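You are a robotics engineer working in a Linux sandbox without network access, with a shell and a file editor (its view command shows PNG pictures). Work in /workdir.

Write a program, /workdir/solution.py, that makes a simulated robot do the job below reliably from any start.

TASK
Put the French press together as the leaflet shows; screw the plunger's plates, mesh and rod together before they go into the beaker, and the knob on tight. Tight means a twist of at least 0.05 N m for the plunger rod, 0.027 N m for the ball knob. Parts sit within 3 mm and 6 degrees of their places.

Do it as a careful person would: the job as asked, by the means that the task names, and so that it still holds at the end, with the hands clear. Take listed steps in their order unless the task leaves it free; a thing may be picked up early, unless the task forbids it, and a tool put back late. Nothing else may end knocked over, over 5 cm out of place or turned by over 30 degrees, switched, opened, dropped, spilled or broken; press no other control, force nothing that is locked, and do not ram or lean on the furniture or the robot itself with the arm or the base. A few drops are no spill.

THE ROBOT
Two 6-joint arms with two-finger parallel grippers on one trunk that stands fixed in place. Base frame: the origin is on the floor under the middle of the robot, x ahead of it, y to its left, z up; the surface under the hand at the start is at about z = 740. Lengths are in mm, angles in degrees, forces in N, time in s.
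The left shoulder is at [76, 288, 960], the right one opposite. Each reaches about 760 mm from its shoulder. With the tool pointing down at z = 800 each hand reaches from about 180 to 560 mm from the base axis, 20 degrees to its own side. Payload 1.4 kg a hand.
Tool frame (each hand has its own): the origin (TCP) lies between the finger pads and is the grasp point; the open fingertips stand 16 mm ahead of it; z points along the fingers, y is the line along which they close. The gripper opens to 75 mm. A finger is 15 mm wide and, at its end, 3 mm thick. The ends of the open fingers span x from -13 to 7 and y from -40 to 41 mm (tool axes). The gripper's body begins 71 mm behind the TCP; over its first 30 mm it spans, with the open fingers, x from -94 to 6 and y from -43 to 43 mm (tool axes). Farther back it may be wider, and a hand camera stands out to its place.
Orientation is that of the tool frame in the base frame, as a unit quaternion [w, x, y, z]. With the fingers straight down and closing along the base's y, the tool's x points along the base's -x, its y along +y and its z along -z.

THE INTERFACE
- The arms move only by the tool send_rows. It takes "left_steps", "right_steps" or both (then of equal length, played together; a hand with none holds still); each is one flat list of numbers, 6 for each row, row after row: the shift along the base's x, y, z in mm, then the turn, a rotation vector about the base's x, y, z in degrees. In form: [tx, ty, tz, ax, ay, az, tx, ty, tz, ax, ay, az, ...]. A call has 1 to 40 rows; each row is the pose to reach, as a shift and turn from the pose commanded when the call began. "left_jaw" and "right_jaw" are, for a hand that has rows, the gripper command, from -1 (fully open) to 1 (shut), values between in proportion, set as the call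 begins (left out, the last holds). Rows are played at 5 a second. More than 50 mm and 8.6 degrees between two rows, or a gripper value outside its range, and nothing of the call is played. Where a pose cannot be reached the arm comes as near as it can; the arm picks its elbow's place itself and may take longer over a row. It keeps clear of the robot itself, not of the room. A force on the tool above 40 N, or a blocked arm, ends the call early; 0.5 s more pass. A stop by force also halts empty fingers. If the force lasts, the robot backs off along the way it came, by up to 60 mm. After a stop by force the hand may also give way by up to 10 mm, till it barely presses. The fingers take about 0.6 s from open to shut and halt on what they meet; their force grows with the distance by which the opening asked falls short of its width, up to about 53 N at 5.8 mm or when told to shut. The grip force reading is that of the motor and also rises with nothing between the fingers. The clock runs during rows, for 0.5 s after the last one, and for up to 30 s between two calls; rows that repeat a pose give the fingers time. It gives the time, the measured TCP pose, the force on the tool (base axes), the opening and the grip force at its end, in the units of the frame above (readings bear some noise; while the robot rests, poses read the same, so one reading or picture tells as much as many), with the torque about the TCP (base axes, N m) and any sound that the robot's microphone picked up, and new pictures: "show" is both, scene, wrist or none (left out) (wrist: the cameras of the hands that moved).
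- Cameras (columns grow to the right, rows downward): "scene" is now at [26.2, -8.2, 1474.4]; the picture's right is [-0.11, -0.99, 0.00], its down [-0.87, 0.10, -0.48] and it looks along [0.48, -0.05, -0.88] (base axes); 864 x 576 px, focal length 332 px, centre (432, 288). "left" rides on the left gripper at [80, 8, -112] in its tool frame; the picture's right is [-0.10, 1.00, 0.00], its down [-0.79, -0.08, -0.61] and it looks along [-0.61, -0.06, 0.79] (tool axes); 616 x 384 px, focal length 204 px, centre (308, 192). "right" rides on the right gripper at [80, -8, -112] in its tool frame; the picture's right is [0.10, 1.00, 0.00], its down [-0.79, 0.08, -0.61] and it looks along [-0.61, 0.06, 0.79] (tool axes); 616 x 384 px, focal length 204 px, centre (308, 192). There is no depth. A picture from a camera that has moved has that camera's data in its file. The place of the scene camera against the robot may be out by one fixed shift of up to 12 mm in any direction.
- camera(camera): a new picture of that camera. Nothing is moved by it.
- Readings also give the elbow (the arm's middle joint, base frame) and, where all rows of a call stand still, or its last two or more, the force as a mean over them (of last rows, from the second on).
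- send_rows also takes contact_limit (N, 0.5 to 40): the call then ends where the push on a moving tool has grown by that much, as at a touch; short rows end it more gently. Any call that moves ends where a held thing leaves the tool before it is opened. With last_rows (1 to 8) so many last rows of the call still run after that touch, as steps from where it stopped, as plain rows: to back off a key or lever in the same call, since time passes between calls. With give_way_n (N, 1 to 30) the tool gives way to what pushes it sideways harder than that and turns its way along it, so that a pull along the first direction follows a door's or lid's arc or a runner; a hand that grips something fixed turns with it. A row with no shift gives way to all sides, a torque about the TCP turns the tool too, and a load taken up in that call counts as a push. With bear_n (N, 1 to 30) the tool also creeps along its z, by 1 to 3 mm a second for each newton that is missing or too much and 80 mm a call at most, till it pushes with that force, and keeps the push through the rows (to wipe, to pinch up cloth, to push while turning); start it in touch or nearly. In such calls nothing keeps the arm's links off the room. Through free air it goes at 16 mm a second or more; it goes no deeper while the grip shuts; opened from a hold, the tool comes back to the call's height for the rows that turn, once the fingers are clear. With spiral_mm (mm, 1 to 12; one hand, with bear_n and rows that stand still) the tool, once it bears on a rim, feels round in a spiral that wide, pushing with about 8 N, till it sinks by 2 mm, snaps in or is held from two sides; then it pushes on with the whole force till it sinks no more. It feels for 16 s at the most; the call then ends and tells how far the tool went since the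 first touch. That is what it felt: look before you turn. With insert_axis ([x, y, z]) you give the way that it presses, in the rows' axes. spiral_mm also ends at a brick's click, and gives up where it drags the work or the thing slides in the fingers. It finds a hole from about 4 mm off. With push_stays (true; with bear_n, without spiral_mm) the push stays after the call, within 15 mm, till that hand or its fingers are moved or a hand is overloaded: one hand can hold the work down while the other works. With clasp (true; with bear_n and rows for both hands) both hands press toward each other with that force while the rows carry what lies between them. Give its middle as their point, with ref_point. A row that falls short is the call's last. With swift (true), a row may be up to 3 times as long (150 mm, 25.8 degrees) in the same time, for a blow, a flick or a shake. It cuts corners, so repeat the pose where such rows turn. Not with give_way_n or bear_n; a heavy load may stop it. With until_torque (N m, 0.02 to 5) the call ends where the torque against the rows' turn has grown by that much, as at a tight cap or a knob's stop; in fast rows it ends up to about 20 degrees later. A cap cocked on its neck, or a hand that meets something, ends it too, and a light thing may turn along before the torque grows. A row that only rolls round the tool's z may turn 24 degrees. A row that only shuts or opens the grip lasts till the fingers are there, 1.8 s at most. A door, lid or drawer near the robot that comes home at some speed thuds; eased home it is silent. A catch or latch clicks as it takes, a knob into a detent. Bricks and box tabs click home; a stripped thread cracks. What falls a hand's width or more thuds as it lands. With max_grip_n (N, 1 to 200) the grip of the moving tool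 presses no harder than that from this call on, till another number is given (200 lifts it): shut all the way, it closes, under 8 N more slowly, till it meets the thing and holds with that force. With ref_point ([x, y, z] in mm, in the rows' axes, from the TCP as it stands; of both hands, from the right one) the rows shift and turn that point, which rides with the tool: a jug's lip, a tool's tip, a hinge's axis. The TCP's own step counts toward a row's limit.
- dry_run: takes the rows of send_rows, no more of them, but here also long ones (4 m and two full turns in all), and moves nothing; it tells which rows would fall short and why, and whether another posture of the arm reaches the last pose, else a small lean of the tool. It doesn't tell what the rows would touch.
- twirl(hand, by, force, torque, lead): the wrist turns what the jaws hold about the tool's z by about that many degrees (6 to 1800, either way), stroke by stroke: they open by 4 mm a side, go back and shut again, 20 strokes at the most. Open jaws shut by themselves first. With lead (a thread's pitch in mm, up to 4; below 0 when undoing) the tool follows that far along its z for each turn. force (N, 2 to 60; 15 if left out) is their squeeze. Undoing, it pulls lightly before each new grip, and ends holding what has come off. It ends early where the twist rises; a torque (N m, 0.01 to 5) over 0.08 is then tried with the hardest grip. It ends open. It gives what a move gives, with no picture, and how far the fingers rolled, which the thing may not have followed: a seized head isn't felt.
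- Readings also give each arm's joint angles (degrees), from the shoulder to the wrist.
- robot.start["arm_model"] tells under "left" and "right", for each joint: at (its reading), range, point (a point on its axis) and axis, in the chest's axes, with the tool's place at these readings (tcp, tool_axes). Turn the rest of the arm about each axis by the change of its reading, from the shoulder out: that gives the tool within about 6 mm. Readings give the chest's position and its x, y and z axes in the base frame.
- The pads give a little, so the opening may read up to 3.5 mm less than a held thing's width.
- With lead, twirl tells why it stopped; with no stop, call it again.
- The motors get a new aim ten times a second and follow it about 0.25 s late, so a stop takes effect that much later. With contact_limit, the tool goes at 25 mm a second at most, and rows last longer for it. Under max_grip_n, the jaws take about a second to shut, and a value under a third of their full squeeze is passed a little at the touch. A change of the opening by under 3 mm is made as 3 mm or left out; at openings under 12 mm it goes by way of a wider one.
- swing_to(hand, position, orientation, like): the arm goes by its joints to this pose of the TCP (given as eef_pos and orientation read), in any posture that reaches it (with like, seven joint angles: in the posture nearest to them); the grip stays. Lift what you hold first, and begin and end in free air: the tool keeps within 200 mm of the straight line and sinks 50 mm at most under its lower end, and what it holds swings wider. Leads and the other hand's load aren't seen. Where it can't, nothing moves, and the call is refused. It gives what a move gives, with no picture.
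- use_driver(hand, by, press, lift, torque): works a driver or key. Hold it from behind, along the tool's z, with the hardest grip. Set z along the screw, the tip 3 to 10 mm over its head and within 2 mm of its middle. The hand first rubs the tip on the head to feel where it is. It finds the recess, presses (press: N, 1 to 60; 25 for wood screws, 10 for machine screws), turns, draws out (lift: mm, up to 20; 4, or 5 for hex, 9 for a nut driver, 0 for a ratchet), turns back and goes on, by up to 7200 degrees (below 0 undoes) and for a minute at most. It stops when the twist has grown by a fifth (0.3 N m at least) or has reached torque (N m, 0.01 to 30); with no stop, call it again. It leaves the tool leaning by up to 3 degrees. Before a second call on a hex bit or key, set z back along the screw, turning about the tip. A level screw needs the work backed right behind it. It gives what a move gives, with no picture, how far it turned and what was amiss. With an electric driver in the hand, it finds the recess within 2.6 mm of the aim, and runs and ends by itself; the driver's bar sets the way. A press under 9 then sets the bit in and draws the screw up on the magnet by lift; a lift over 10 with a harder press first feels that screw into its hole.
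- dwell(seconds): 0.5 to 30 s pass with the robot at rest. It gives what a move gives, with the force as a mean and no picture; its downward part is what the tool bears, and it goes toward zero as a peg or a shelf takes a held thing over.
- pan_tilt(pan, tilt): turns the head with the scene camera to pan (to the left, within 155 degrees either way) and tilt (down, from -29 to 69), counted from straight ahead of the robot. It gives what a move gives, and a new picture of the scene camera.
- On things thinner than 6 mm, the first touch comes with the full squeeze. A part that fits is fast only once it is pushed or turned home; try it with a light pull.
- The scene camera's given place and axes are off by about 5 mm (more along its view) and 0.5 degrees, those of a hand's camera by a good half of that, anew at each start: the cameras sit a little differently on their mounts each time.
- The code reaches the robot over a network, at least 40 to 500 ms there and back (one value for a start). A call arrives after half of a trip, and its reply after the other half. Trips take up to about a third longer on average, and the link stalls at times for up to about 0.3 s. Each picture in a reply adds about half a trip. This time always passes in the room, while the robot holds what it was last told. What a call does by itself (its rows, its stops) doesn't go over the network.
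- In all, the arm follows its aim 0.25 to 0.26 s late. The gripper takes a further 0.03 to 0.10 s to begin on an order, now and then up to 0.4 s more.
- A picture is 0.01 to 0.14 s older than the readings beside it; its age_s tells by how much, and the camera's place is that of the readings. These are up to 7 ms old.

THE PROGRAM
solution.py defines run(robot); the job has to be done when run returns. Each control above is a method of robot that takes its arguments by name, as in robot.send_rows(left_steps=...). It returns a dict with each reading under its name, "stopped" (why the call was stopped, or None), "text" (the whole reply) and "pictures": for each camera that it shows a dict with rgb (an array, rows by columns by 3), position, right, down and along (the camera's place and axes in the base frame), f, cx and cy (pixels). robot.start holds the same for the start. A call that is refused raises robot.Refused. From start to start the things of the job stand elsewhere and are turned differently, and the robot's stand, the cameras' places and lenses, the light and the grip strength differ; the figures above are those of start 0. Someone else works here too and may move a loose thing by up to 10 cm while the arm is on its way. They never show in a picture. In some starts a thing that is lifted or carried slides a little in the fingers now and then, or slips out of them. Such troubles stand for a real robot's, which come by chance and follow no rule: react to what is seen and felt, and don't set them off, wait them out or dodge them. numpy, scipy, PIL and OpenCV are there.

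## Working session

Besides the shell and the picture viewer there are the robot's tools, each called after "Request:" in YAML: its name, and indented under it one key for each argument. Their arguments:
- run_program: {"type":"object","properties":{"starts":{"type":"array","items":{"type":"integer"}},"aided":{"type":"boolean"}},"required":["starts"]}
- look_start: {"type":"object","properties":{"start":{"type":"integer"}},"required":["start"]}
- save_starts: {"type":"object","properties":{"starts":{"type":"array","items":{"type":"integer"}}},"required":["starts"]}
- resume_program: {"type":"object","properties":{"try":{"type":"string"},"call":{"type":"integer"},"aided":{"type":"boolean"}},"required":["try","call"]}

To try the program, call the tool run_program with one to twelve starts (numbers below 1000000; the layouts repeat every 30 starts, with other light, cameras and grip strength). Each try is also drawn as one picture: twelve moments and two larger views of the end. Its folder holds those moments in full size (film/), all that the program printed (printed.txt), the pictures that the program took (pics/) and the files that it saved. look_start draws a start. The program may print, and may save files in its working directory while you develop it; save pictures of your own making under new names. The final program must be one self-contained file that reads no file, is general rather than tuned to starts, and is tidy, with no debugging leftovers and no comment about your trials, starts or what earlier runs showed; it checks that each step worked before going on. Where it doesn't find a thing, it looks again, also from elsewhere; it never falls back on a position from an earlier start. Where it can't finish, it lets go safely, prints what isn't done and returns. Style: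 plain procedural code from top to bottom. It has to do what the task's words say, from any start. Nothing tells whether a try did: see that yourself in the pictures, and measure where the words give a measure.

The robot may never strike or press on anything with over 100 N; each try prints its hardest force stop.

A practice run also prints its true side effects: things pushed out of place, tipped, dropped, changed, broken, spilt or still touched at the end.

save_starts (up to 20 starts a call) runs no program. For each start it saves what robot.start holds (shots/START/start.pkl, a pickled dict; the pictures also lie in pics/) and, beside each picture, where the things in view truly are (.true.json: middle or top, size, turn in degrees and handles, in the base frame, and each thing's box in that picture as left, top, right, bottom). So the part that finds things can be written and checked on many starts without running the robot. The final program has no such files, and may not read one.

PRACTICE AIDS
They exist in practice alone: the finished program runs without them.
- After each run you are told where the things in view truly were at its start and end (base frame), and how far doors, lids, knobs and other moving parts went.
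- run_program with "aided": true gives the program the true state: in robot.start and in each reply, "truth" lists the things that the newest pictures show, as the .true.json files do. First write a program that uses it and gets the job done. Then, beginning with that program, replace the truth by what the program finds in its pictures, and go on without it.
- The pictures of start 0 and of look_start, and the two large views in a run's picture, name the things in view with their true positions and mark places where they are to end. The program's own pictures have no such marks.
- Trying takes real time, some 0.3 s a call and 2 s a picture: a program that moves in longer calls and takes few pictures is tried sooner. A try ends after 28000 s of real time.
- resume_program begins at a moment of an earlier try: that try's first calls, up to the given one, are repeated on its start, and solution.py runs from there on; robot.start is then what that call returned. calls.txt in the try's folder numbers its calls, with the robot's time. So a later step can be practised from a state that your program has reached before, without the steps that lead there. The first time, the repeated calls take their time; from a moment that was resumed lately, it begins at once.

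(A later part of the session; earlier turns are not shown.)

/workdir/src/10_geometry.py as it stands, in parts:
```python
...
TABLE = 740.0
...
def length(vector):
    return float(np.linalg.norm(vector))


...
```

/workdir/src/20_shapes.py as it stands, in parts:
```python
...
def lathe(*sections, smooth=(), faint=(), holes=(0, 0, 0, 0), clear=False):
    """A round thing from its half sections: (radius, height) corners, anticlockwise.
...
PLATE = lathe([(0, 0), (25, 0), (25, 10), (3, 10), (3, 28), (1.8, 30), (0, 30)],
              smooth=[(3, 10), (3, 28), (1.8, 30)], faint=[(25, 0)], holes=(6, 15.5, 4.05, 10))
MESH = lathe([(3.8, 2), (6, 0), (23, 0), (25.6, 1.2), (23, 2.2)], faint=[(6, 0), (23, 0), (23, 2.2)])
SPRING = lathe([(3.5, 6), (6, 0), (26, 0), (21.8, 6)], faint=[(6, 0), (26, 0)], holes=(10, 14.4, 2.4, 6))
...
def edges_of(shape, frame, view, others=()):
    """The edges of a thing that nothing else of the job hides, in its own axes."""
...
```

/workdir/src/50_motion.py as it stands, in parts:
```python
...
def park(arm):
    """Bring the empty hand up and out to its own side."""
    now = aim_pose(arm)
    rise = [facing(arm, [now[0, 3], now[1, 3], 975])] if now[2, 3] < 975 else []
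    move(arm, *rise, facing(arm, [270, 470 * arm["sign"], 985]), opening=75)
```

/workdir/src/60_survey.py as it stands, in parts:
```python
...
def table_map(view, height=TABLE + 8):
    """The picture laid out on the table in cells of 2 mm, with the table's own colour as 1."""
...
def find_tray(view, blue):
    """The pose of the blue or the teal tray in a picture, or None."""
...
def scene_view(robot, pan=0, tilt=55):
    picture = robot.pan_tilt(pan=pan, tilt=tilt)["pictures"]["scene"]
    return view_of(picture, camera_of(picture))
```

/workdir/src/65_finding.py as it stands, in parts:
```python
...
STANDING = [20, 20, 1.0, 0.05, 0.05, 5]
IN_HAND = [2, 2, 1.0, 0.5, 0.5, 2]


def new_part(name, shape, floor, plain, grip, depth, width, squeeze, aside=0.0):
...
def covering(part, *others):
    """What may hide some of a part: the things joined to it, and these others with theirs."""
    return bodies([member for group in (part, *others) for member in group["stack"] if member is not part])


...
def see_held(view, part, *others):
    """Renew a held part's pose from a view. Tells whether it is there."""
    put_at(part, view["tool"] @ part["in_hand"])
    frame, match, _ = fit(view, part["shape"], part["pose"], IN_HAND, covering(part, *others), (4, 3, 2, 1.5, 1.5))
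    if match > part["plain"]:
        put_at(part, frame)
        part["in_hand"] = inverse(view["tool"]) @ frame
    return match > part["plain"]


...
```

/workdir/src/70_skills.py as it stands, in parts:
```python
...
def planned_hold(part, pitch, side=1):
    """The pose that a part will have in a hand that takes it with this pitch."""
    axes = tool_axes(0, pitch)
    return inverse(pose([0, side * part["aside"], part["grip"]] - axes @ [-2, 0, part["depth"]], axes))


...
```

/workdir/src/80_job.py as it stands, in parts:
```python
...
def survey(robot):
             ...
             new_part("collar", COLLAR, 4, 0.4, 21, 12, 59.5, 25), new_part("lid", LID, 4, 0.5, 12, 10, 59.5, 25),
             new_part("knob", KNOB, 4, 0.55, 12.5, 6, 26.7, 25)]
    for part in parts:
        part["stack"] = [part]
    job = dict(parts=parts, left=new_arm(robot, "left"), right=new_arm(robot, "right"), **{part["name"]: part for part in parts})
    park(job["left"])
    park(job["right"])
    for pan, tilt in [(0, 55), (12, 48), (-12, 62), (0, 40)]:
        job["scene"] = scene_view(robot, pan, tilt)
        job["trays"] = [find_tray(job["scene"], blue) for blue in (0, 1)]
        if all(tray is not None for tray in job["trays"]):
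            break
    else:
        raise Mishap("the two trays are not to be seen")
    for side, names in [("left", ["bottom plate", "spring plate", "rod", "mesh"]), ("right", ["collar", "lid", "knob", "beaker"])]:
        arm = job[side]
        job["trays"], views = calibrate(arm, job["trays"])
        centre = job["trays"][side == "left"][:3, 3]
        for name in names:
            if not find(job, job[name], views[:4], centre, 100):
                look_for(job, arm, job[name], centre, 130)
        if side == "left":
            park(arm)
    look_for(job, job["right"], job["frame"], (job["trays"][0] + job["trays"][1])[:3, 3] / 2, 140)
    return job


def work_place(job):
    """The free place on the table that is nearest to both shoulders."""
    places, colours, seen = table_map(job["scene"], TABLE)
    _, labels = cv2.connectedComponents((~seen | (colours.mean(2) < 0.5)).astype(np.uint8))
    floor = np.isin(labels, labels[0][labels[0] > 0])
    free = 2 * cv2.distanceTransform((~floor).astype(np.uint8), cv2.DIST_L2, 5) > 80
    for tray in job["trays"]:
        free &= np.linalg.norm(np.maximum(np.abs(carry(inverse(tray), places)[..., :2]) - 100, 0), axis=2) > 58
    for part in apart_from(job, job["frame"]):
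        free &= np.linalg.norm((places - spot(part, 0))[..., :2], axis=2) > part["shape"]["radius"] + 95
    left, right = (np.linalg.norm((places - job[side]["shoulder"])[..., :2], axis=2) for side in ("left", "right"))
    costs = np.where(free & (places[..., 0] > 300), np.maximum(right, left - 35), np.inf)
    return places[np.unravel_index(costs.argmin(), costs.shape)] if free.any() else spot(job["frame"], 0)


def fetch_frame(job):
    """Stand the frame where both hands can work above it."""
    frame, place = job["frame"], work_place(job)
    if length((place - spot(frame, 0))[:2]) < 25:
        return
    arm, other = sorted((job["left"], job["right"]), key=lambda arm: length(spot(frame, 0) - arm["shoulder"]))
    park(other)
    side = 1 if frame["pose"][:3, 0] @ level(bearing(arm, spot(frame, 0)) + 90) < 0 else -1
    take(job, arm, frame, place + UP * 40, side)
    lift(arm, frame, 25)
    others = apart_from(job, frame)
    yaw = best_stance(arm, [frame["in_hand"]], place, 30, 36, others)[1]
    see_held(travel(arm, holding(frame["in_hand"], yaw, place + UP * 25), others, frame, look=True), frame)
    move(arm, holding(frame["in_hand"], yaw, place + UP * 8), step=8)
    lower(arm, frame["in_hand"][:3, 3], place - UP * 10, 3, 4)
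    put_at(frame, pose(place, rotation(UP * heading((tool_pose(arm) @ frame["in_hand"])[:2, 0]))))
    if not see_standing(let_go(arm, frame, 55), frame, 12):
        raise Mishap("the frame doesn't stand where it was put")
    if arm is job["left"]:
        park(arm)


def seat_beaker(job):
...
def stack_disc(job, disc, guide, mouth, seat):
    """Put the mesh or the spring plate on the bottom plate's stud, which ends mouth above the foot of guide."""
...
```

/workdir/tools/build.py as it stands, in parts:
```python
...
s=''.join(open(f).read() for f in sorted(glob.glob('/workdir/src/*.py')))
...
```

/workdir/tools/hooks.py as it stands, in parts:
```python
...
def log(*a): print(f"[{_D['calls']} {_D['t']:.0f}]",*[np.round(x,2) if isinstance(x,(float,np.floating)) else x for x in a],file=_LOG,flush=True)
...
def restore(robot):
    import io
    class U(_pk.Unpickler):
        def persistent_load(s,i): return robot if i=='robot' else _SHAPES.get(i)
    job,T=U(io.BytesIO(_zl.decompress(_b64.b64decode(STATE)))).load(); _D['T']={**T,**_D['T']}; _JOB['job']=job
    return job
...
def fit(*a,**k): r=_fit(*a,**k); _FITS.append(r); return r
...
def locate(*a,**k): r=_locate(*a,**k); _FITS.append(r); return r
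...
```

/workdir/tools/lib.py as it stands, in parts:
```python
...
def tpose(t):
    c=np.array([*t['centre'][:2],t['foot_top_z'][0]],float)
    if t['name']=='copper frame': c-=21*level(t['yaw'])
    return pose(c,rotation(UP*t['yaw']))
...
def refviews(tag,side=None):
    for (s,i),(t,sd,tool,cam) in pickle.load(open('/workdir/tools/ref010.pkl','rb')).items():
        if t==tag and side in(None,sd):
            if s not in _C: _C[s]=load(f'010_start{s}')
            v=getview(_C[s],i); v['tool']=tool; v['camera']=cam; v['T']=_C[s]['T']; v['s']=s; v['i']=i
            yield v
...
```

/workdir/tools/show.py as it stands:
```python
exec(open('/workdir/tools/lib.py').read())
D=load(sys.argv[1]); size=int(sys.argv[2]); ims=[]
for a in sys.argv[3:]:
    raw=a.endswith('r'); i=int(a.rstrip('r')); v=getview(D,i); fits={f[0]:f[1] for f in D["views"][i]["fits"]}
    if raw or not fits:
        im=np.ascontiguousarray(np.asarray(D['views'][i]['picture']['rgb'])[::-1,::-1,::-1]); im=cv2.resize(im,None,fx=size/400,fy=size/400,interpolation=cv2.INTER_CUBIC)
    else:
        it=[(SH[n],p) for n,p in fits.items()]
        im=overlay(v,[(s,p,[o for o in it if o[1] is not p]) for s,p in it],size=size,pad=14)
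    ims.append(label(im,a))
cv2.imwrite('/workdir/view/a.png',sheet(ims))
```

Request:
run_program:
  starts: [25]
  aided: true

```text
start 25: the program ran to its end; ended at 189 s after 61 calls; force stops 0; side effects: none; picture: runs/017_start25/film.png
truly, at the start (base frame, mm): copper frame middle [427.0, -74.0, 789.0], turned 151.0 degrees; glass beaker middle [463.0, -334.0, 806.0], turned -90.0 degrees; bottom plate middle [355.0, 240.0, 759.0], turned -90.0 degrees; mesh disc middle [445.0, 240.0, 757.0], turned -90.0 degrees; spring plate middle [445.0, 150.0, 759.0], turned -90.0 degrees; strainer collar middle [463.0, -238.0, 756.0], turned -90.0 degrees; copper lid middle [367.0, -334.0, 757.0], turned -90.0 degrees; plunger rod middle [355.0, 150.0, 821.0], turned -90.0 degrees; ball knob middle [367.0, -238.0, 757.0], turned -90.0 degrees; teal tray middle [415.0, -286.0, 747.0], turned -90.0 degrees; blue tray middle [400.0, 195.0, 752.0], turned -90.0 degrees; leaflet middle [646.0, -67.0, 873.0], turned -92.0 degrees
truly, at the end (base frame, mm): copper frame middle [455.0, -46.0, 789.0], turned 114.0 degrees; glass beaker middle [463.0, -334.0, 806.0], turned -90.0 degrees; bottom plate middle [355.0, 240.0, 759.0], turned -90.0 degrees; mesh disc middle [445.0, 240.0, 757.0], turned -90.0 degrees; spring plate middle [445.0, 150.0, 759.0], turned -90.0 degrees; strainer collar middle [463.0, -238.0, 756.0], turned -90.0 degrees; copper lid middle [367.0, -334.0, 757.0], turned -90.0 degrees; plunger rod middle [355.0, 150.0, 821.0], turned -90.0 degrees; ball knob middle [367.0, -238.0, 757.0], turned -90.0 degrees; teal tray middle [415.0, -286.0, 747.0], turned -90.0 degrees; leaflet middle [646.0, -67.0, 873.0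], turned -92.0 degrees; blue tray middle [400.0, 195.0, 752.0], turned -90.0 degrees
^
  File "solution.py", line 1142, in f
    r=fn(*a,**k)
  File "solution.py", line 886, in take
    raise Mishap(f"the {part['name']} can't be gripped")
<run_path>.Mishap: the frame can't be gripped
```

```bash
cd /workdir; tools/L 017
```

```text
[8 23] cal left [0.2 -0.8 -0.4 -5.1 1.3 -0.6] [0.2 -1.2 -1.7] 5
[8 23] find bottom plate True [1,3,5,7] [357.3 244.1 744.1] | 355 240 744 t0 y-90
[8 23] find spring plate True [1,3,5,7] [447.1 154.7 755.9] | 445 150 756 t0 y-90
[8 23] find rod True [1,3,5,7] [357.4 154.4 743.9] | 355 150 744 t0 y-90
[8 23] find mesh True [1,3,5,7] [447.3 244.5 756.2] | 445 240 756 t0 y-90
[14 63] cal right [0.4 -0.8 0.8 2.4 2.4 -0.2] [1.7 1.3 -4.2] 5
[14 63] find collar True [11,13,15,17] [460.9 -234.5 744.] | 463 -238 744 t0 y-90
[14 63] find lid True [11,13,15,17] [364.6 -331.7 744.3] | 367 -334 744 t0 y-90
[14 63] find knob True [11,13,15,17] [365.6 -234.4 744.] | 367 -238 744 t0 y-90
[14 63] find beaker True [11,13,15,17] [462.2 -331.6 744.1] | 463 -334 744 t0 y-90
[16 76] find frame True [20,21] [445.2 -81.2 739.8] | 445 -84 740 t0 y151
[16 76] place [302. -22. 740.]
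[16 76] frame [445.2 -81.2 739.8] 152 445 -84 740 t0 y151
[16 76] beaker [462.2 -331.6 744.1] -0 463 -334 744 t0 y-90
[16 76] bottom plate [357.3 244.1 744.1] 89.63 355 240 744 t0 y-90
[16 76] mesh [447.3 244.5 756.2] -0 445 240 756 t0 y-90
[16 76] spring plate [447.1 154.7 755.9] 18.47 445 150 756 t0 y-90
[16 76] rod [357.4 154.4 743.9] -0 355 150 744 t0 y-90
[16 76] collar [460.9 -234.5 744.] -0 463 -238 744 t0 y-90
[16 76] lid [364.6 -331.7 744.3] 0 367 -334 744 t0 y-90
[16 76] knob [365.6 -234.4 744.] 0 367 -238 744 t0 y-90
[17 82] best_stance pitch 0 twist 0
[18 85] v22 stand frame [446.3 -81.7 739.5] m 0.69 439 y 152 | 445 -84 740 t0 y151
[19 86] v23 stand frame [446.3 -81.5 738.9] m 0.74 474 y 152 | 445 -84 740 t0 y151
[21 89] v24 stand frame [445.7 -81.6 738.9] m 0.75 505 y 152 | 445 -84 740 t0 y151
[22 92] v25 held frame [445.2 -79.7 739.] m 0.25 467 NO! in [-1.1 32.4 95.2] [-0.4 -0.3] lean 0.5 op 5.1 | 449 -80 740 t1 y144
[26 102] find frame True [26,27] [448.9 -77.5 738.5] | 449 -80 740 t0 y144
[26 102] best_stance pitch 0 twist 0
[27 109] v28 stand frame [448.5 -77.3 738.6] m 0.68 440 y 144 | 449 -80 740 t0 y144
[28 111] v29 stand frame [449.5 -78. 738.8] m 0.74 477 y 144 | 449 -80 740 t0 y144
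[34 119] v30 stand frame [448.9 -78.4 739.] m 0.77 508 y 144 | 449 -80 740 t0 y144
[35 121] v31 held frame [448.3 -76.9 739.3] m 0.22 479 NO! in [0.5 32.4 93.2] [-0.4 -0.3] lean 0.8 op 5.1 | 455 -76 740 t1 y133
[39 131] find frame True [32,33] [455.5 -74. 739.3] | 455 -76 740 t0 y133
[39 131] best_stance pitch 0 twist 0
[40 140] v34 stand frame [455.9 -73.8 739.5] m 0.72 431 y 132 | 455 -76 740 t0 y133
[41 142] v35 stand frame [455.7 -74.2 739.2] m 0.71 471 y 132 | 455 -76 740 t0 y133
[47 150] v36 stand frame [455.4 -74. 739.3] m 0.73 507 y 132 | 455 -76 740 t0 y133
[48 152] v37 held frame [455.7 -73.4 737.8] m 0.28 476 NO! in [-0.3 32.4 95.2] [-0.3 -0.2] lean 0.5 op 5.1 | 460 -72 740 t2 y124
[52 162] find frame True [38,39] [459.4 -69.7 737.7] | 459 -71 740 t0 y124
[52 162] best_stance pitch 0 twist 0
[53 172] v40 stand frame [460. -68.3 738.4] m 0.68 438 y 124 | 459 -71 740 t0 y124
[54 174] v41 stand frame [459.8 -68.1 739.1] m 0.72 476 y 124 | 459 -71 740 t0 y124
[56 176] v42 stand frame [459.6 -69.4 739.3] m 0.75 510 y 124 | 459 -71 740 t0 y124
[57 179] v43 held frame [460.5 -66.7 738.8] m 0.29 478 NO! in [-0.5 32.4 95.1] [-0.4 -0.2] lean 0.3 op 5.4 | 465 -66 740 t1 y114
[61 188] find frame True [44,45] [464.1 -63.2 739.] | 464 -65 740 t0 y114
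[61 188] Traceback (most recent call last):
 File "solution.py",line 1115,in run
 try: _run(_Wrap(robot))
 ~~~~^^^^^^^^^^^^^^
 File "solution.py",line 1051,in run
 fetch_frame(job); log('FRAME DONE')
 ~~~~~~~~~~~^^^^^
 File "solution.py",line 1009,in fetch_frame
 take(job,arm,frame,place + UP * 40,side)
 ~~~~^^^^^^^^^^^^^^^^^^^^^^^^^^^^^^^^^^^^^^^^
 File "solution.py",line 1142,in f
 r=fn(*a,**k)
 File "solution.py",line 886,in take
 raise Mishap(f"the {part['name']} can't be gripped")
<run_path>.Mishap: the frame can't be gripped

[61 188] real 224.79 cpu 59.71
```

```bash
cd /workdir && cat > tools/sub.py <<'E'
def sub(f,a,b):
    f='/workdir/'+f; s=open(f).read(); assert s.count(a)==1,(f,a,s.count(a)); open(f,'w').write(s.replace(a,b))
E
python3 - <<'E'
exec(open('tools/sub.py').read())
sub('src/65_finding.py','''    frame, match, _ = fit(view, part["shape"], part["pose"], IN_HAND, covering(part, *others), (4, 3, 2, 1.5, 1.5))
''','''    hidden = covering(part, *others)
    frame, match, _ = fit(view, part["shape"], part["pose"], IN_HAND, hidden, (4, 3, 2, 1.5, 1.5))
    if match < part["plain"] + 0.12:
        slid, slid_match, _ = locate(view, part["shape"], part["pose"], 14, SLID, hidden, view["tool"][:3, ::2].T[:2])
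        if slid_match > match + 0.06:
            frame, match = slid, slid_match
''')
sub('src/65_finding.py','''IN_HAND = [2, 2, 1.0, 0.5, 0.5, 2]
''','''IN_HAND = [2, 2, 1.0, 0.5, 0.5, 2]
SLID = [4, 4, 4, 3, 3, 2]
''')
sub('src/65_finding.py','view["tool"][:3, ::2].T[:2]','view["tool"][:3, [0, 2]].T')
sub('src/70_skills.py','''axes @ [-2, 0, part["depth"]], axes))''','''axes @ [-7 if part["aside"] else -2, 0, part["depth"]], axes))''')
sub('src/80_job.py','''        job["scene"] = scene_view(robot, pan, tilt)
        job["trays"] = [find_tray(job["scene"], blue) for blue in (0, 1)]''','''        scene = scene_view(robot, pan, tilt)
        job["trays"] = [find_tray(scene, blue) for blue in (0, 1)]''')
sub('src/80_job.py','''/ 2, 140)
    return job''','''/ 2, 140)
    job["place"] = work_place(job, scene)
    return job''')
sub('src/80_job.py','''def work_place(job):''','''def work_place(job, scene):''')
sub('src/80_job.py','table_map(job["scene"], TABLE)','table_map(scene, TABLE)')
sub('src/80_job.py','job["frame"], work_place(job)','job["frame"], job["place"]')
E
cat > exp/e6.py <<'E'
def run(robot):
    job=restore(robot); job['place']=np.array([302,-22,740.])
    fetch_frame(job); log('FRAME DONE')
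    _D['verbose']=1
    seat_beaker(job); log('BEAKER DONE'); _D['verbose']=0
    park(job['right'])
    stack_disc(job,job['mesh'],job['bottom plate'],30,10); log('MESH DONE')
    stack_disc(job,job['spring plate'],job['mesh'],20,2); log('SPRING DONE')
    park(job['left'])
E
python3 tools/state.py 017 16; python3 tools/build.py exp/e6.py exp/state.py tools/hooks.py; sed -n 14,20p runs/017*/calls.txt | cut -c1-100
```

```text
14 63.1 s send_rows
15 72.8 s send_rows
16 75.9 s send_rows
17 81.8 s send_rows
18 84.6 s send_rows
19 86.5 s send_rows
20 89.0 s send_rows
```

Request:
resume_program:
  try: "017_start25"
  call: 16
  aided: true

```text
start 25: the program ran to its end; ended at 338 s after 172 calls; force stops 0; side effects: none; picture: runs/018_start25/film.png
truly, at the start (base frame, mm): copper frame middle [427.0, -74.0, 789.0], turned 151.0 degrees; glass beaker middle [463.0, -334.0, 806.0], turned -90.0 degrees; bottom plate middle [355.0, 240.0, 759.0], turned -90.0 degrees; mesh disc middle [445.0, 240.0, 757.0], turned -90.0 degrees; spring plate middle [445.0, 150.0, 759.0], turned -90.0 degrees; strainer collar middle [463.0, -238.0, 756.0], turned -90.0 degrees; copper lid middle [367.0, -334.0, 757.0], turned -90.0 degrees; plunger rod middle [355.0, 150.0, 821.0], turned -90.0 degrees; ball knob middle [367.0, -238.0, 757.0], turned -90.0 degrees; teal tray middle [415.0, -286.0, 747.0], turned -90.0 degrees; blue tray middle [400.0, 195.0, 752.0], turned -90.0 degrees; leaflet middle [646.0, -67.0, 873.0], turned -92.0 degrees
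truly, at the end (base frame, mm): copper frame middle [283.0, -23.0, 789.0], turned 167.0 degrees; glass beaker middle [303.0, -28.0, 812.0], turned -37.0 degrees; bottom plate middle [354.0, 240.0, 759.0], turned -90.0 degrees; mesh disc middle [353.0, 241.0, 755.0], turned -117.0 degrees; spring plate middle [353.0, 241.0, 759.0], turned -64.0 degrees; strainer collar middle [463.0, -238.0, 756.0], turned -90.0 degrees; copper lid middle [367.0, -334.0, 757.0], turned -90.0 degrees; plunger rod middle [355.0, 150.0, 821.0], turned -90.0 degrees; ball knob middle [367.0, -238.0, 757.0], turned -90.0 degrees; red napkin middle [361.0, -626.0, 756.0], its own corners [[326.0, -599.0, 741.0], [373.0, -547.0, 752.0], [459.0, -594.0, 766.0], [299.0, -721.0, 741.0]], 32% lying open; teal tray middle [415.0, -286.0, 747.0], turned -90.0 degrees; blue tray middle [400.0, 195.0, 752.0], turned -90.0 degrees
```

```bash
cd /workdir; tools/L 018
```

```text
[1 77] best_stance pitch 0 twist 0
[2 80] v0 stand frame [446.3 -81.9 739.5] m 0.71 436 y 152 | 445 -84 740 t0 y151
[3 82] v1 stand frame [445.8 -81.5 739.] m 0.71 469 y 152 | 445 -84 740 t0 y151
[7 87] v2 stand frame [445.8 -81.9 739.1] m 0.77 489 y 152 | 445 -84 740 t0 y151
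[8 90] v3 held frame [445.8 -82. 739.] m 0.73 453 in [-6.1 32.3 93.4] [-0.7 -0.5] lean 0.5 op 5.1 | 446 -84 740 t0 y151
[8 90] take frame 
[9 92] v4 held frame [443.6 -83.2 748.9] m 0.71 453 in [-6. 32.4 93.4] [-0.7 -0.6] lean 1.2 op 5.1 | 444 -85 749 t1 y151
[9 92] best_stance pitch 1 twist 0
[10 95] v5 held frame [302.1 -25.2 758.8] m 0.67 455 in [-6.1 32.5 93.4] [-0.7 -0.6] lean 0.7 op 5.1 | 304 -29 758 t1 y170
[15 102] lower 9.57
[18 108] let_go frame 
[18 108] v6 stand frame [301.8 -22.3 739.9] m 0.7 439 y 172 | 304 -27 740 t0 y170
[18 108] FRAME DONE
[18 108] best_stance pitch 0 twist 0
[19 111] mv [458.7 -331.8 922.2] lag [1.5 0.3 -1.2] F [-3.9 0.5 -0.9] op 75 0
[19 111] v7 stand beaker [461. -331.6 743.4] m 0.53 261 y 0 | 463 -334 744 t0 y-90
[20 113] mv [458.7 -331.9 897.8] lag [0.3 0.5 -3.4] F [1.1 0.2 1.1] op 75 0
[20 113] v8 stand beaker [461.3 -331.7 743.6] m 0.54 287 y 0 | 463 -334 744 t0 y-90
[21 116] mv [459.7 -333. 859.8] lag [-0.1 1.9 -2.6] F [4.5 -0.4 0.6] op 75 0.1
[22 117] mv [458.9 -331.3 859.] lag [0.5 1.2 -1.3] F [-5.7 0.2 -0.3] op 75 0.1
[23 117] v9 stand beaker [460.8 -331.4 743.7] m 0.58 343 y 0 | 463 -334 744 t0 y-90
[24 120] mv [458.7 -330.9 859.2] lag [0.7 0.8 -1.5] F [-0.7 -0.4 1.2] op 59.4 22.3
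[24 120] v10 held beaker [461.7 -331.4 743.8] m 0.56 328 in [-2.8 0.2 115.5] [0.3 -0.] lean 0.3 op 59.4 | 463 -334 744 t0 y-90
[24 120] take beaker 
[25 122] mv [457.7 -330.8 873.4] lag [1.6 0.7 8.4] F [-0.5 0.1 -3.2] op 59.4 21.9
[25 122] v11 held beaker [458.3 -330.5 758.1] m 0.51 328 in [-2.2 0.3 115.4] [0.1 -0.1] lean 0.7 op 59.4 | 461 -334 757 t1 y-90
[25 122] best_stance pitch 0 twist 0
[26 127] mv [319.8 -1. 976.5] lag [0.5 -0.4 1.8] F [3.4 2.1 0.5] op 59.4 22.5
[26 127] v12 held beaker [325.2 6.9 860.5] m 0.62 325 in [-3.1 0.3 116.6] [0.1 0.1] lean 3.2 op 59.4 | 323 -1 859 t3 y-37
[26 127] v12 stand frame [299.9 -25.3 739.7] m 0.48 356 y 172 | 304 -27 740 t0 y170
[27 130] mv [298.6 -27.2 960.5] lag [-0.2 -0.6 3.8] F [2. 1.6 -0.7] op 59.4 22.3
[28 130] v13 held beaker [300. -25.3 844.3] m 0.53 324 in [-3.3 -0.2 116.] [0.3 0.2] lean 0.4 op 59.4 | 299 -28 844 t1 y-37
[28 130] v13 stand frame [303.2 -22.5 739.6] m 0.55 371 y 172 | 304 -27 740 t0 y170
[29 132] mv [299.2 -26.7 960.3] lag [1.6 1.8 1.5] F [-2.6 -0.8 -2.] op 59.4 22.2
[30 133] mv [301.3 -23.3 959.] lag [1.5 0.7 0.4] F [-4. -6. -4.9] op 59.4 21.6
[31 134] mv [302.5 -23.3 958.8] lag [0.1 -0.1 -0.4] F [-0.4 0.7 0.] op 59.4 22.2
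[32 136] mv [301. -24.6 955.5] lag [0.2 0.1 2.1] F [2. 0.5 0.7] op 59.4 22
[33 136] v14 held beaker [302.8 -22. 839.7] m 0.5 327 in [-3.4 -0.1 115.8] [0.4 0.1] lean 0.2 op 59.4 | 302 -25 839 t1 y-37
[33 136] v14 stand frame [303.2 -22.4 739.5] m 0.61 379 y 172 | 304 -27 740 t0 y170
[34 138] mv [300.8 -24.7 955.5] lag [0.5 0.5 3.3] F [-0.6 -0.9 -2.4] op 59.4 22.2
[35 139] mv [301. -23.8 957.] lag [0.6 -0.1 3.1] F [0. -1.1 -1.4] op 59.4 22.5
[36 139] v15 held beaker [302.9 -21.3 840.8] m 0.52 325 in [-3.6 0. 115.9] [0.5 0.1] lean 0.2 op 59.4 | 302 -25 840 t1 y-37
[36 139] v15 stand frame [302.5 -22.9 739.8] m 0.63 374 y 172 | 304 -27 740 t0 y170
[37 142] mv [301.4 -24.1 957.1] lag [-0.2 -0.7 3.4] F [0.8 0.4 -1.4] op 59.4 22.4
[38 143] mv [301.3 -24.2 957.5] lag [-0.8 -1.4 3.4] F [1.6 2.4 0.] op 59.4 21.8
[39 144] mv [301.2 -24.2 957.4] lag [-1.4 -2.1 3.6] F [1.7 2.2 0.] op 59.4 22.8
[40 145] mv [300.3 -25.2 957.7] lag [-1.2 -1.8 3.5] F [1.2 1.6 -0.3] op 59.4 22
[41 145] v16 held beaker [302. -22.5 841.7] m 0.54 327 in [-3.3 -0.1 115.8] [0.4 0.1] lean 0.2 op 59.4 | 301 -26 841 t1 y-37
[41 145] v16 stand frame [302.9 -22.3 739.7] m 0.59 372 y 172 | 304 -27 740 t0 y170
[42 148] mv [300.3 -25.2 957.6] lag [-0.7 -1.1 3.4] F [1.7 1.5 0.] op 59.4 22.3
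[43 149] mv [300.2 -25.4 957.7] lag [-0.1 -0.2 3.2] F [-1.1 -0.5 -0.9] op 59.4 22.3
[44 150] mv [300.9 -24.5 958.4] lag [-0.2 -0.3 2.4] F [-1.2 -1.8 -1.] op 59.4 22.2
[45 150] v17 held beaker [303.3 -20.9 842.] m 0.55 325 in [-4.3 0. 116.2] [0.7 0.2] lean 0.6 op 59.4 | 302 -25 842 t1 y-37
[45 150] v17 stand frame [302.6 -22.7 739.7] m 0.65 373 y 172 | 304 -27 740 t0 y170
[46 152] mv [301.1 -24.7 958.4] lag [-1.2 -1.1 2.] F [0.8 0.6 0.2] op 59.4 22.3
[47 154] mv [299.1 -25.9 955.8] lag [-0.2 -0.7 4.3] F [-1.4 -1.2 -1.8] op 59.4 22
[48 155] mv [299.6 -26.2 956.8] lag [0.2 0.2 4.8] F [-1.1 -1.1 -2.] op 59.4 22.4
[49 156] mv [300.5 -24.9 958.9] lag [-0.2 -0.4 3.6] F [-1.1 -1.7 -1.8] op 59.4 22.4
[50 158] mv [300.4 -24.8 957.7] lag [-0.5 -1.1 1.8] F [2.7 2.3 0.4] op 59.4 22.7
[51 159] mv [299.7 -25.8 952.8] lag [-0.2 -0.8 3.7] F [2.4 2.3 -0.1] op 59.4 22.4
[52 160] mv [300.5 -25. 950.2] lag [-0.6 -1.2 3.3] F [1.6 1. -0.2] op 59.4 22.3
[53 162] mv [301.1 -25. 947.5] lag [-1.6 -1.8 3.] F [2.2 2.6 0.1] op 59.4 22.7
[54 163] mv [300.2 -24.9 944.6] lag [-1.7 -2.6 2.8] F [-1. -1.9 -2.5] op 59.4 22.6
[55 164] mv [300.1 -25.9 943.1] lag [-2.1 -2.5 3.3] F [2.1 2.3 0.] op 59.4 22.3
[55 164] lower -0.78
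[55 164] thread_on beaker frame 
[56 166] mv [299.8 -26.1 932.2] lag [-2.2 -2.5 2.2] F [1.5 1.6 -0.5] op 59.4 22.1
[57 168] mv [300. -26.6 921.4] lag [-3. -2.3 1.] F [1.1 1.4 0.5] op 59.4 22.5
[58 170] mv [298.9 -26.2 910.5] lag [-2.8 -2.9 -0.1] F [0.9 0.5 -0.4] op 59.4 22.4
[59 171] mv [298.6 -26.4 906.9] lag [-2.9 -3.4 0.5] F [1.3 0.7 0.2] op 59.4 21.8
[60 172] mv [298.8 -27. 903.5] lag [-3.3 -3.5 0.9] F [0.5 0.2 1.2] op 59.4 22.7
[61 174] mv [298.4 -27.6 893.5] lag [-3.4 -3.2 -1.] F [-0.1 0.2 -0.1] op 59.4 22.3
[62 176] mv [297.5 -28.4 889.6] lag [-2.7 -2.2 -0.2] F [0.2 1. -0.8] op 59.4 22.3
[62 176] lower -1.19
[63 177] mv [298.3 -27.4 886.4] lag [-3. -2.3 -1.] F [0.9 1.1 1.] op 59.4 22.4
[64 179] mv [298.1 -27.3 883.2] lag [-2.7 -2.1 -1.7] F [0.4 0.3 -1.1] op 59.4 22.1
[65 180] mv [297.9 -26.9 879.3] lag [-2.2 -2.3 -1.8] F [1. 0.3 0.] op 59.4 22.1
[66 182] mv [297.5 -26.7 874.9] lag [-1.4 -2.5 -1.4] F [-0.3 -2.6 -0.5] op 59.4 21.8
[67 183] mv [298.2 -27.3 871.2] lag [-1.6 -2.2 -1.8] F [0.7 1.1 0.] op 59.4 22.2
[68 185] mv [298.5 -27.1 866.1] lag [-1.6 -2.1 -0.7] F [2.2 2.1 0.6] op 59.4 22.3
[69 186] mv [298.9 -27.2 865.7] lag [-1.9 -1.8 -4.3] F [1.1 1.1 1.1] op 59.4 22.4
[70 187] mv [298.9 -26.8 865.8] lag [-2.2 -2. -7.4] F [1.9 0.8 4.9] op 59.4 22.4
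[70 187] lower 5
[71 189] mv [298.7 -27.1 866.3] lag [-2. -1.7 -2.4] F [1.4 0.5 0.2] op 59.4 22
[72 190] mv [298.5 -27.7 866.4] lag [-1.8 -1.1 -2.6] F [-0.5 -0.5 0.2] op 75 0
[73 193] mv [297.3 -29.2 909.5] lag [-0.5 0.3 4.4] F [0.6 0. -0.9] op 75 0
[73 193] let_go beaker 
[73 193] v18 stand frame [302.2 -24.6 739.8] m 0.63 443 y 172 | 303 -28 740 t0 y167
[73 193] BEAKER DONE
[74 197] best_stance pitch 0 twist 30
[75 202] v19 stand mesh [448.5 245.3 756.] m 0.93 73 y 0 | 445 240 756 t0 y-90
[76 204] v20 stand mesh [449. 245.5 755.4] m 0.83 90 y 0 | 445 240 756 t0 y-90
[78 206] v21 stand mesh [449.3 246.7 755.2] m 0.94 101 y 0 | 445 240 756 t0 y-90
[79 209] v22 held mesh [450. 246.5 752.8] m 0.69 77 in [-3.9 -0.2 10.4] [-0. -0.2] lean 0.1 op 48.6 | 445 241 756 t0 y-84
[79 209] take mesh 
[80 211] v23 held mesh [449.1 247.3 777.1] m 0.82 77 in [-4.7 -0.7 9.5] [0.2 -0.1] lean 0.4 op 48.6 | 444 241 779 t1 y-85
[80 211] best_stance pitch 0 twist 0
[81 214] v24 held mesh [385.7 240.2 796.3] m 0.84 77 in [-4. -0.2 9.6] [0.1 -0.2] lean 0.4 op 48.6 | 383 236 798 t0 y-117
[81 214] v24 stand bottom plate [357.9 244.6 743.1] m 0.92 171 y 150 | 355 240 744 t0 y-90
[83 216] v25 held mesh [357.5 245.2 781.] m 0.82 77 in [-4. -0.1 9.8] [0. -0.2] lean 0.6 op 48.6 | 354 241 783 t1 y-117
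[83 216] v25 stand bottom plate [358.6 244.5 743.1] m 0.76 72 y 151 | 355 240 744 t0 y-90
[88 222] v26 held mesh [359.5 244.3 777.7] m 0.84 77 in [-4.1 -0.2 9.9] [-0.1 -0.3] lean 0.2 op 48.6 | 356 240 780 t0 y-117
[88 222] v26 stand bottom plate [358.7 244.6 742.9] m 0.74 73 y 150 | 355 240 744 t0 y-90
[90 224] v27 held mesh [359. 244.5 777.1] m 0.85 77 in [-4.3 -0.1 10.1] [-0.2 -0.3] lean 0.3 op 48.6 | 355 240 780 t0 y-117
[90 224] v27 stand bottom plate [358.8 244.6 742.8] m 0.79 75 y 151 | 355 240 744 t0 y-90
[95 232] lower 0
[95 232] thread_on mesh bottom plate 
[98 237] let_go mesh 
[98 237] v28 stand mesh [358.5 244.9 753.1] m 0.98 73 y -33 | 355 240 754 t0 y-117
[98 237] MESH DONE
[98 237] best_stance pitch 0 twist -15
[99 241] v29 stand spring plate [447.2 155.2 755.8] m 0.93 142 y 54 | 445 150 756 t0 y-90
[100 243] v30 stand spring plate [447.2 155.9 755.6] m 0.9 157 y 55 | 445 150 756 t0 y-90
[106 250] v31 stand spring plate [447.1 155.4 755.5] m 0.75 167 y 54 | 445 150 756 t0 y-90
[107 254] v32 held spring plate [446.3 154.9 756.8] m 0.71 167 in [-2. 0.1 12.5] [0.1 0.] lean 0.1 op 50.4 | 445 150 756 t0 y-90
[107 254] take spring plate 
[108 256] v33 held spring plate [445.9 156.1 781.1] m 0.74 167 in [-2. 0. 12.5] [0.1 0.] lean 0.4 op 50.4 | 445 150 780 t1 y-90
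[108 256] best_stance pitch 0 twist 0
[109 258] v34 held spring plate [389.3 237.1 795.3] m 0.66 167 in [-1.9 -0. 12.4] [0.1 0.] lean 0.2 op 50.4 | 388 231 793 t1 y-65
[109 258] v34 stand mesh [358.6 245.8 752.9] m 0.92 80 y -33 | 355 240 754 t0 y-117
[111 260] v35 held spring plate [358. 244.7 781.3] m 0.71 167 in [-1.5 0.1 12.] [0.2 0.] lean 0.1 op 50.4 | 356 238 779 t1 y-65
[111 260] v35 stand mesh [359.2 245.8 752.9] m 0.99 37 y -33 | 355 240 754 t0 y-117
[115 265] v36 held spring plate [358.8 246.9 776.7] m 0.74 168 in [-1.3 0.1 11.7] [0.2 0.1] lean 0.2 op 50.4 | 358 241 774 t1 y-65
[115 265] v36 stand mesh [358.9 245.7 753.1] m 0.99 37 y -33 | 355 240 754 t0 y-117
[116 265] v37 held spring plate [358.6 247. 776.9] m 0.74 168 in [-1.1 0.2 11.5] [0.2 0.1] lean 0.3 op 50.4 | 358 241 774 t1 y-65
[116 265] v37 stand mesh [358.9 245.7 753.3] m 0.98 37 y -33 | 355 240 754 t0 y-117
[117 265] v38 held spring plate [358.5 247. 777.1] m 0.75 168 in [-1. 0.1 11.3] [0.3 0.1] lean 0.3 op 50.4 | 358 241 774 t1 y-65
[117 265] v38 stand mesh [358.8 245.7 753.4] m 0.99 37 y -33 | 355 240 754 t0 y-117
[121 271] v39 held spring plate [358.9 246.4 777.6] m 0.73 168 in [-0.9 0.1 11.2] [0.3 0.1] lean 0.3 op 50.4 | 358 241 774 t1 y-65
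[121 271] v39 stand mesh [358.5 245.3 753.5] m 0.99 38 y -33 | 355 240 754 t0 y-117
[126 278] lower 15.01
[127 278] v40 held spring plate [359.1 245.8 776.5] m 0.7 168 in [-1. 0.2 11.2] [0.2 0.1] lean 0.2 op 50.4 | 358 240 773 t1 y-65
[127 278] v40 stand mesh [358.8 244.7 753.6] m 0.99 39 y -33 | 355 240 754 t0 y-117
[130 282] v41 held spring plate [359. 245.5 776.4] m 0.69 168 in [-1.1 0.1 11.4] [0.2 0.1] lean 0.2 op 50.1 | 358 240 773 t1 y-65
[130 282] v41 stand mesh [358.7 244.5 753.7] m 0.99 39 y -33 | 355 240 754 t0 y-117
[135 288] v42 held spring plate [359.1 245.2 776.1] m 0.68 168 in [-1.3 0.2 11.7] [0.1 0.1] lean 0.1 op 50.1 | 358 240 773 t1 y-65
[135 288] v42 stand mesh [358.5 244.2 753.8] m 0.99 38 y -33 | 355 240 754 t0 y-117
[140 294] v43 held spring plate [358.5 244. 776.1] m 0.67 167 in [-1.4 0.1 11.9] [0.1 0.1] lean 0.1 op 50.1 | 358 239 773 t1 y-65
[140 294] v43 stand mesh [358. 244.2 753.8] m 0.99 37 y -33 | 355 240 754 t0 y-117
[143 298] lower 13.35
[148 303] v44 held spring plate [360.4 243. 772.5] m 0.78 162 in [-6.8 -0.5 19.5] [-3.5 1.8] lean 4.1 op 50.1 | 354 239 774 t7 y-64
[148 303] v44 stand mesh [358.1 244.2 753.7] m 0.91 38 y -33 | 354 240 754 t0 y-117
[153 310] v45 held spring plate [359.4 243.5 778.2] m 0.79 162 in [-6.8 -0.5 19.4] [-3.5 1.8] lean 0.4 op 50.1 | 352 239 782 t3 y-64
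[153 310] v45 stand mesh [358.4 244.6 753.8] m 0.87 44 y -33 | 354 240 754 t0 y-117
[158 315] v46 held spring plate [361. 243.9 779.3] m 0.79 162 in [-6.8 -0.5 19.4] [-3.5 1.9] lean 0.5 op 50.1 | 354 239 783 t3 y-64
[158 315] v46 stand mesh [358.6 245.2 753.6] m 0.94 44 y -33 | 354 240 754 t0 y-117
[162 320] v47 held spring plate [359.7 244.6 777.] m 0.8 162 in [-6.8 -0.5 19.4] [-3.6 1.9] lean 0.5 op 50.1 | 353 240 780 t3 y-64
[162 320] v47 stand mesh [358.5 245.4 753.5] m 0.89 42 y -33 | 354 240 754 t0 y-117
[168 328] lower -0.55
[168 328] thread_on spring plate mesh 
[171 334] let_go spring plate 
[171 334] v48 stand spring plate [356.5 246.5 755.6] m 0.9 140 y 116 | 353 241 756 t0 y-64
[171 334] SPRING DONE
[172 338] real 278.75 cpu 15.51
```

```bash
cd /workdir && python3 tools/show.py 018 440 31 32 36 39 44 45 25 27
```

```text
(no output)
```

View /workdir/view/a.png

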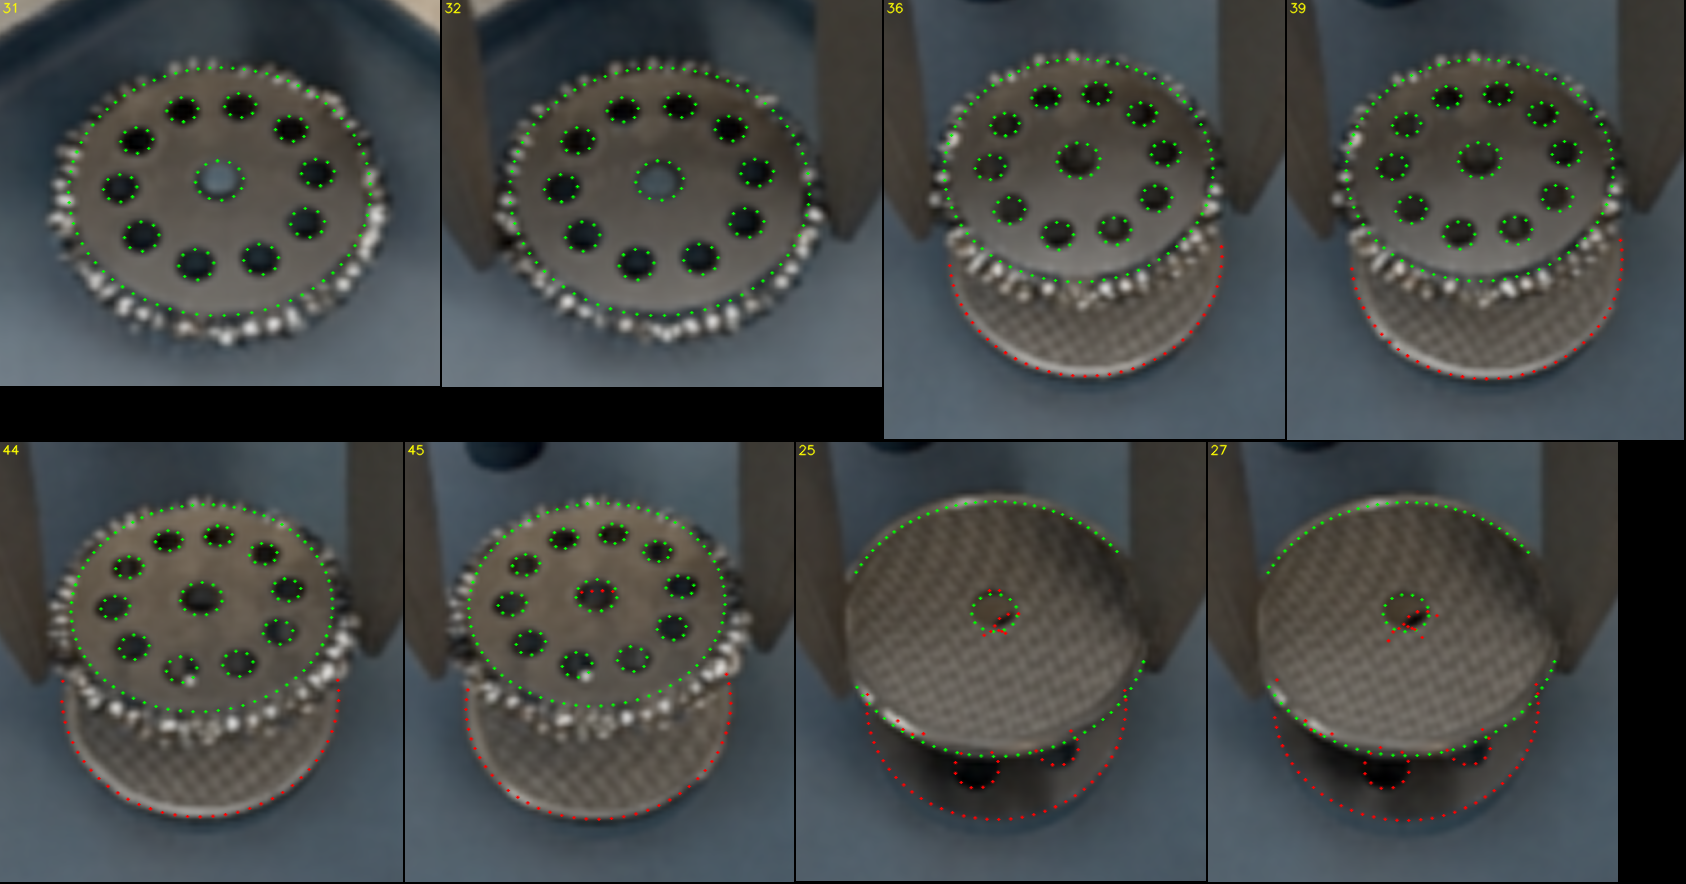

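```bash
cd /workdir && cat > /tmp/a.py <<'E'
exec(open('/workdir/tools/lib.py').read())
V=[v for t in ('spring plate','mesh disc','bottom plate') for v in refviews(t,'left')]
def test(name,shape,label):
    E=[];M=[]
    for v in V:
        tp=tpose(v['T'][name])
        fr,m,n=locate(v,shape,tp,4,STANDING)
        if n<0.6*len(edges_of(shape,fr,v)[0]) or length(v['camera'][:3,3]-tp[:3,3])>225: continue
        for k in range(2): fr,m,n=fit(v,shape,fr,[20,20,20,.05,.05,5])
        E.append(fr[2,3]-tp[2,3]); M.append(m)
    print(label,np.round(E,1),'mean %.2f sd %.2f match %.2f'%(np.mean(E),np.std(E),np.mean(M)))
test('bottom plate',PLATE,'plate'); test('mesh disc',MESH,'mesh'); test('spring plate',SPRING,'spring')
for ring in (14.0,14.2,14.4):
  for hr in (2.2,2.4):
    test('spring plate',lathe([(3.5, 6), (6, 0), (26, 0), (21.8, 6)], faint=[(6, 0), (26, 0),(21.8,6)], holes=(10, ring, hr, 6)),f'holes {ring} {hr}')
for R in (20.5,21,21.4):
    test('spring plate',lathe([(3.5, 6), (6, 0), (26, 0), (R, 6)], faint=[(6, 0), (26, 0)], holes=(10, 14.2, 2.3, 6)),f'R {R}')
E
python3 /tmp/a.py
```

```text
plate [ 0.3  1.3 -0.2  0.9  0.  -0.4 -1.4 -0.7 -0.8 -1.4] mean -0.23 sd 0.86 match 0.91
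mesh [-0.2  1.   1.9 -0.5  1.5 -0.8 -0.5  1.  -2.  -0.4  1.2 -1.5  3. ] mean 0.29 sd 1.39 match 0.92
spring [-2.2 -1.7  1.1 -2.4 -1.7  1.8 -1.9 -1.2 -0.2 -2.2] mean -1.07 sd 1.38 match 0.84
holes 14.0 2.2 [6.5 4.9 7.7 4.8 4.9 6.  5.2 4.6 6.3 4.6] mean 5.57 sd 0.97 match 0.93
holes 14.0 2.4 [4.7 4.  5.7 3.9 3.  4.  4.2 3.8 5.9 4. ] mean 4.32 sd 0.83 match 0.94
holes 14.2 2.2 [4.7 3.3 5.6 2.6 2.8 4.2 3.2 2.8 3.9 2.4] mean 3.55 sd 0.98 match 0.93
holes 14.2 2.4 [2.6 2.  3.9 1.6 1.2 2.  2.  1.8 3.6 1.7] mean 2.23 sd 0.82 match 0.94
holes 14.4 2.2 [2.9 1.6 3.1 0.5 0.6 2.5 1.3 1.  1.7 0.1] mean 1.54 sd 0.99 match 0.92
holes 14.4 2.4 [ 0.4  0.2  1.7 -0.8 -0.6  0.  -0.2 -0.1  1.4 -0.6] mean 0.14 sd 0.79 match 0.94
R 20.5 [4.7 4.3 6.7 3.3 4.2 4.  4.  4.5 5.1 3.2] mean 4.41 sd 0.95 match 0.84
R 21 [2.8 2.4 4.6 1.6 2.3 1.9 2.1 2.9 2.9 1.8] mean 2.54 sd 0.82 match 0.85
R 21.4 [ 0.4  0.7  3.8 -0.   1.2 -0.2  0.7  1.3  1.1  0.2] mean 0.91 sd 1.07 match 0.85
```

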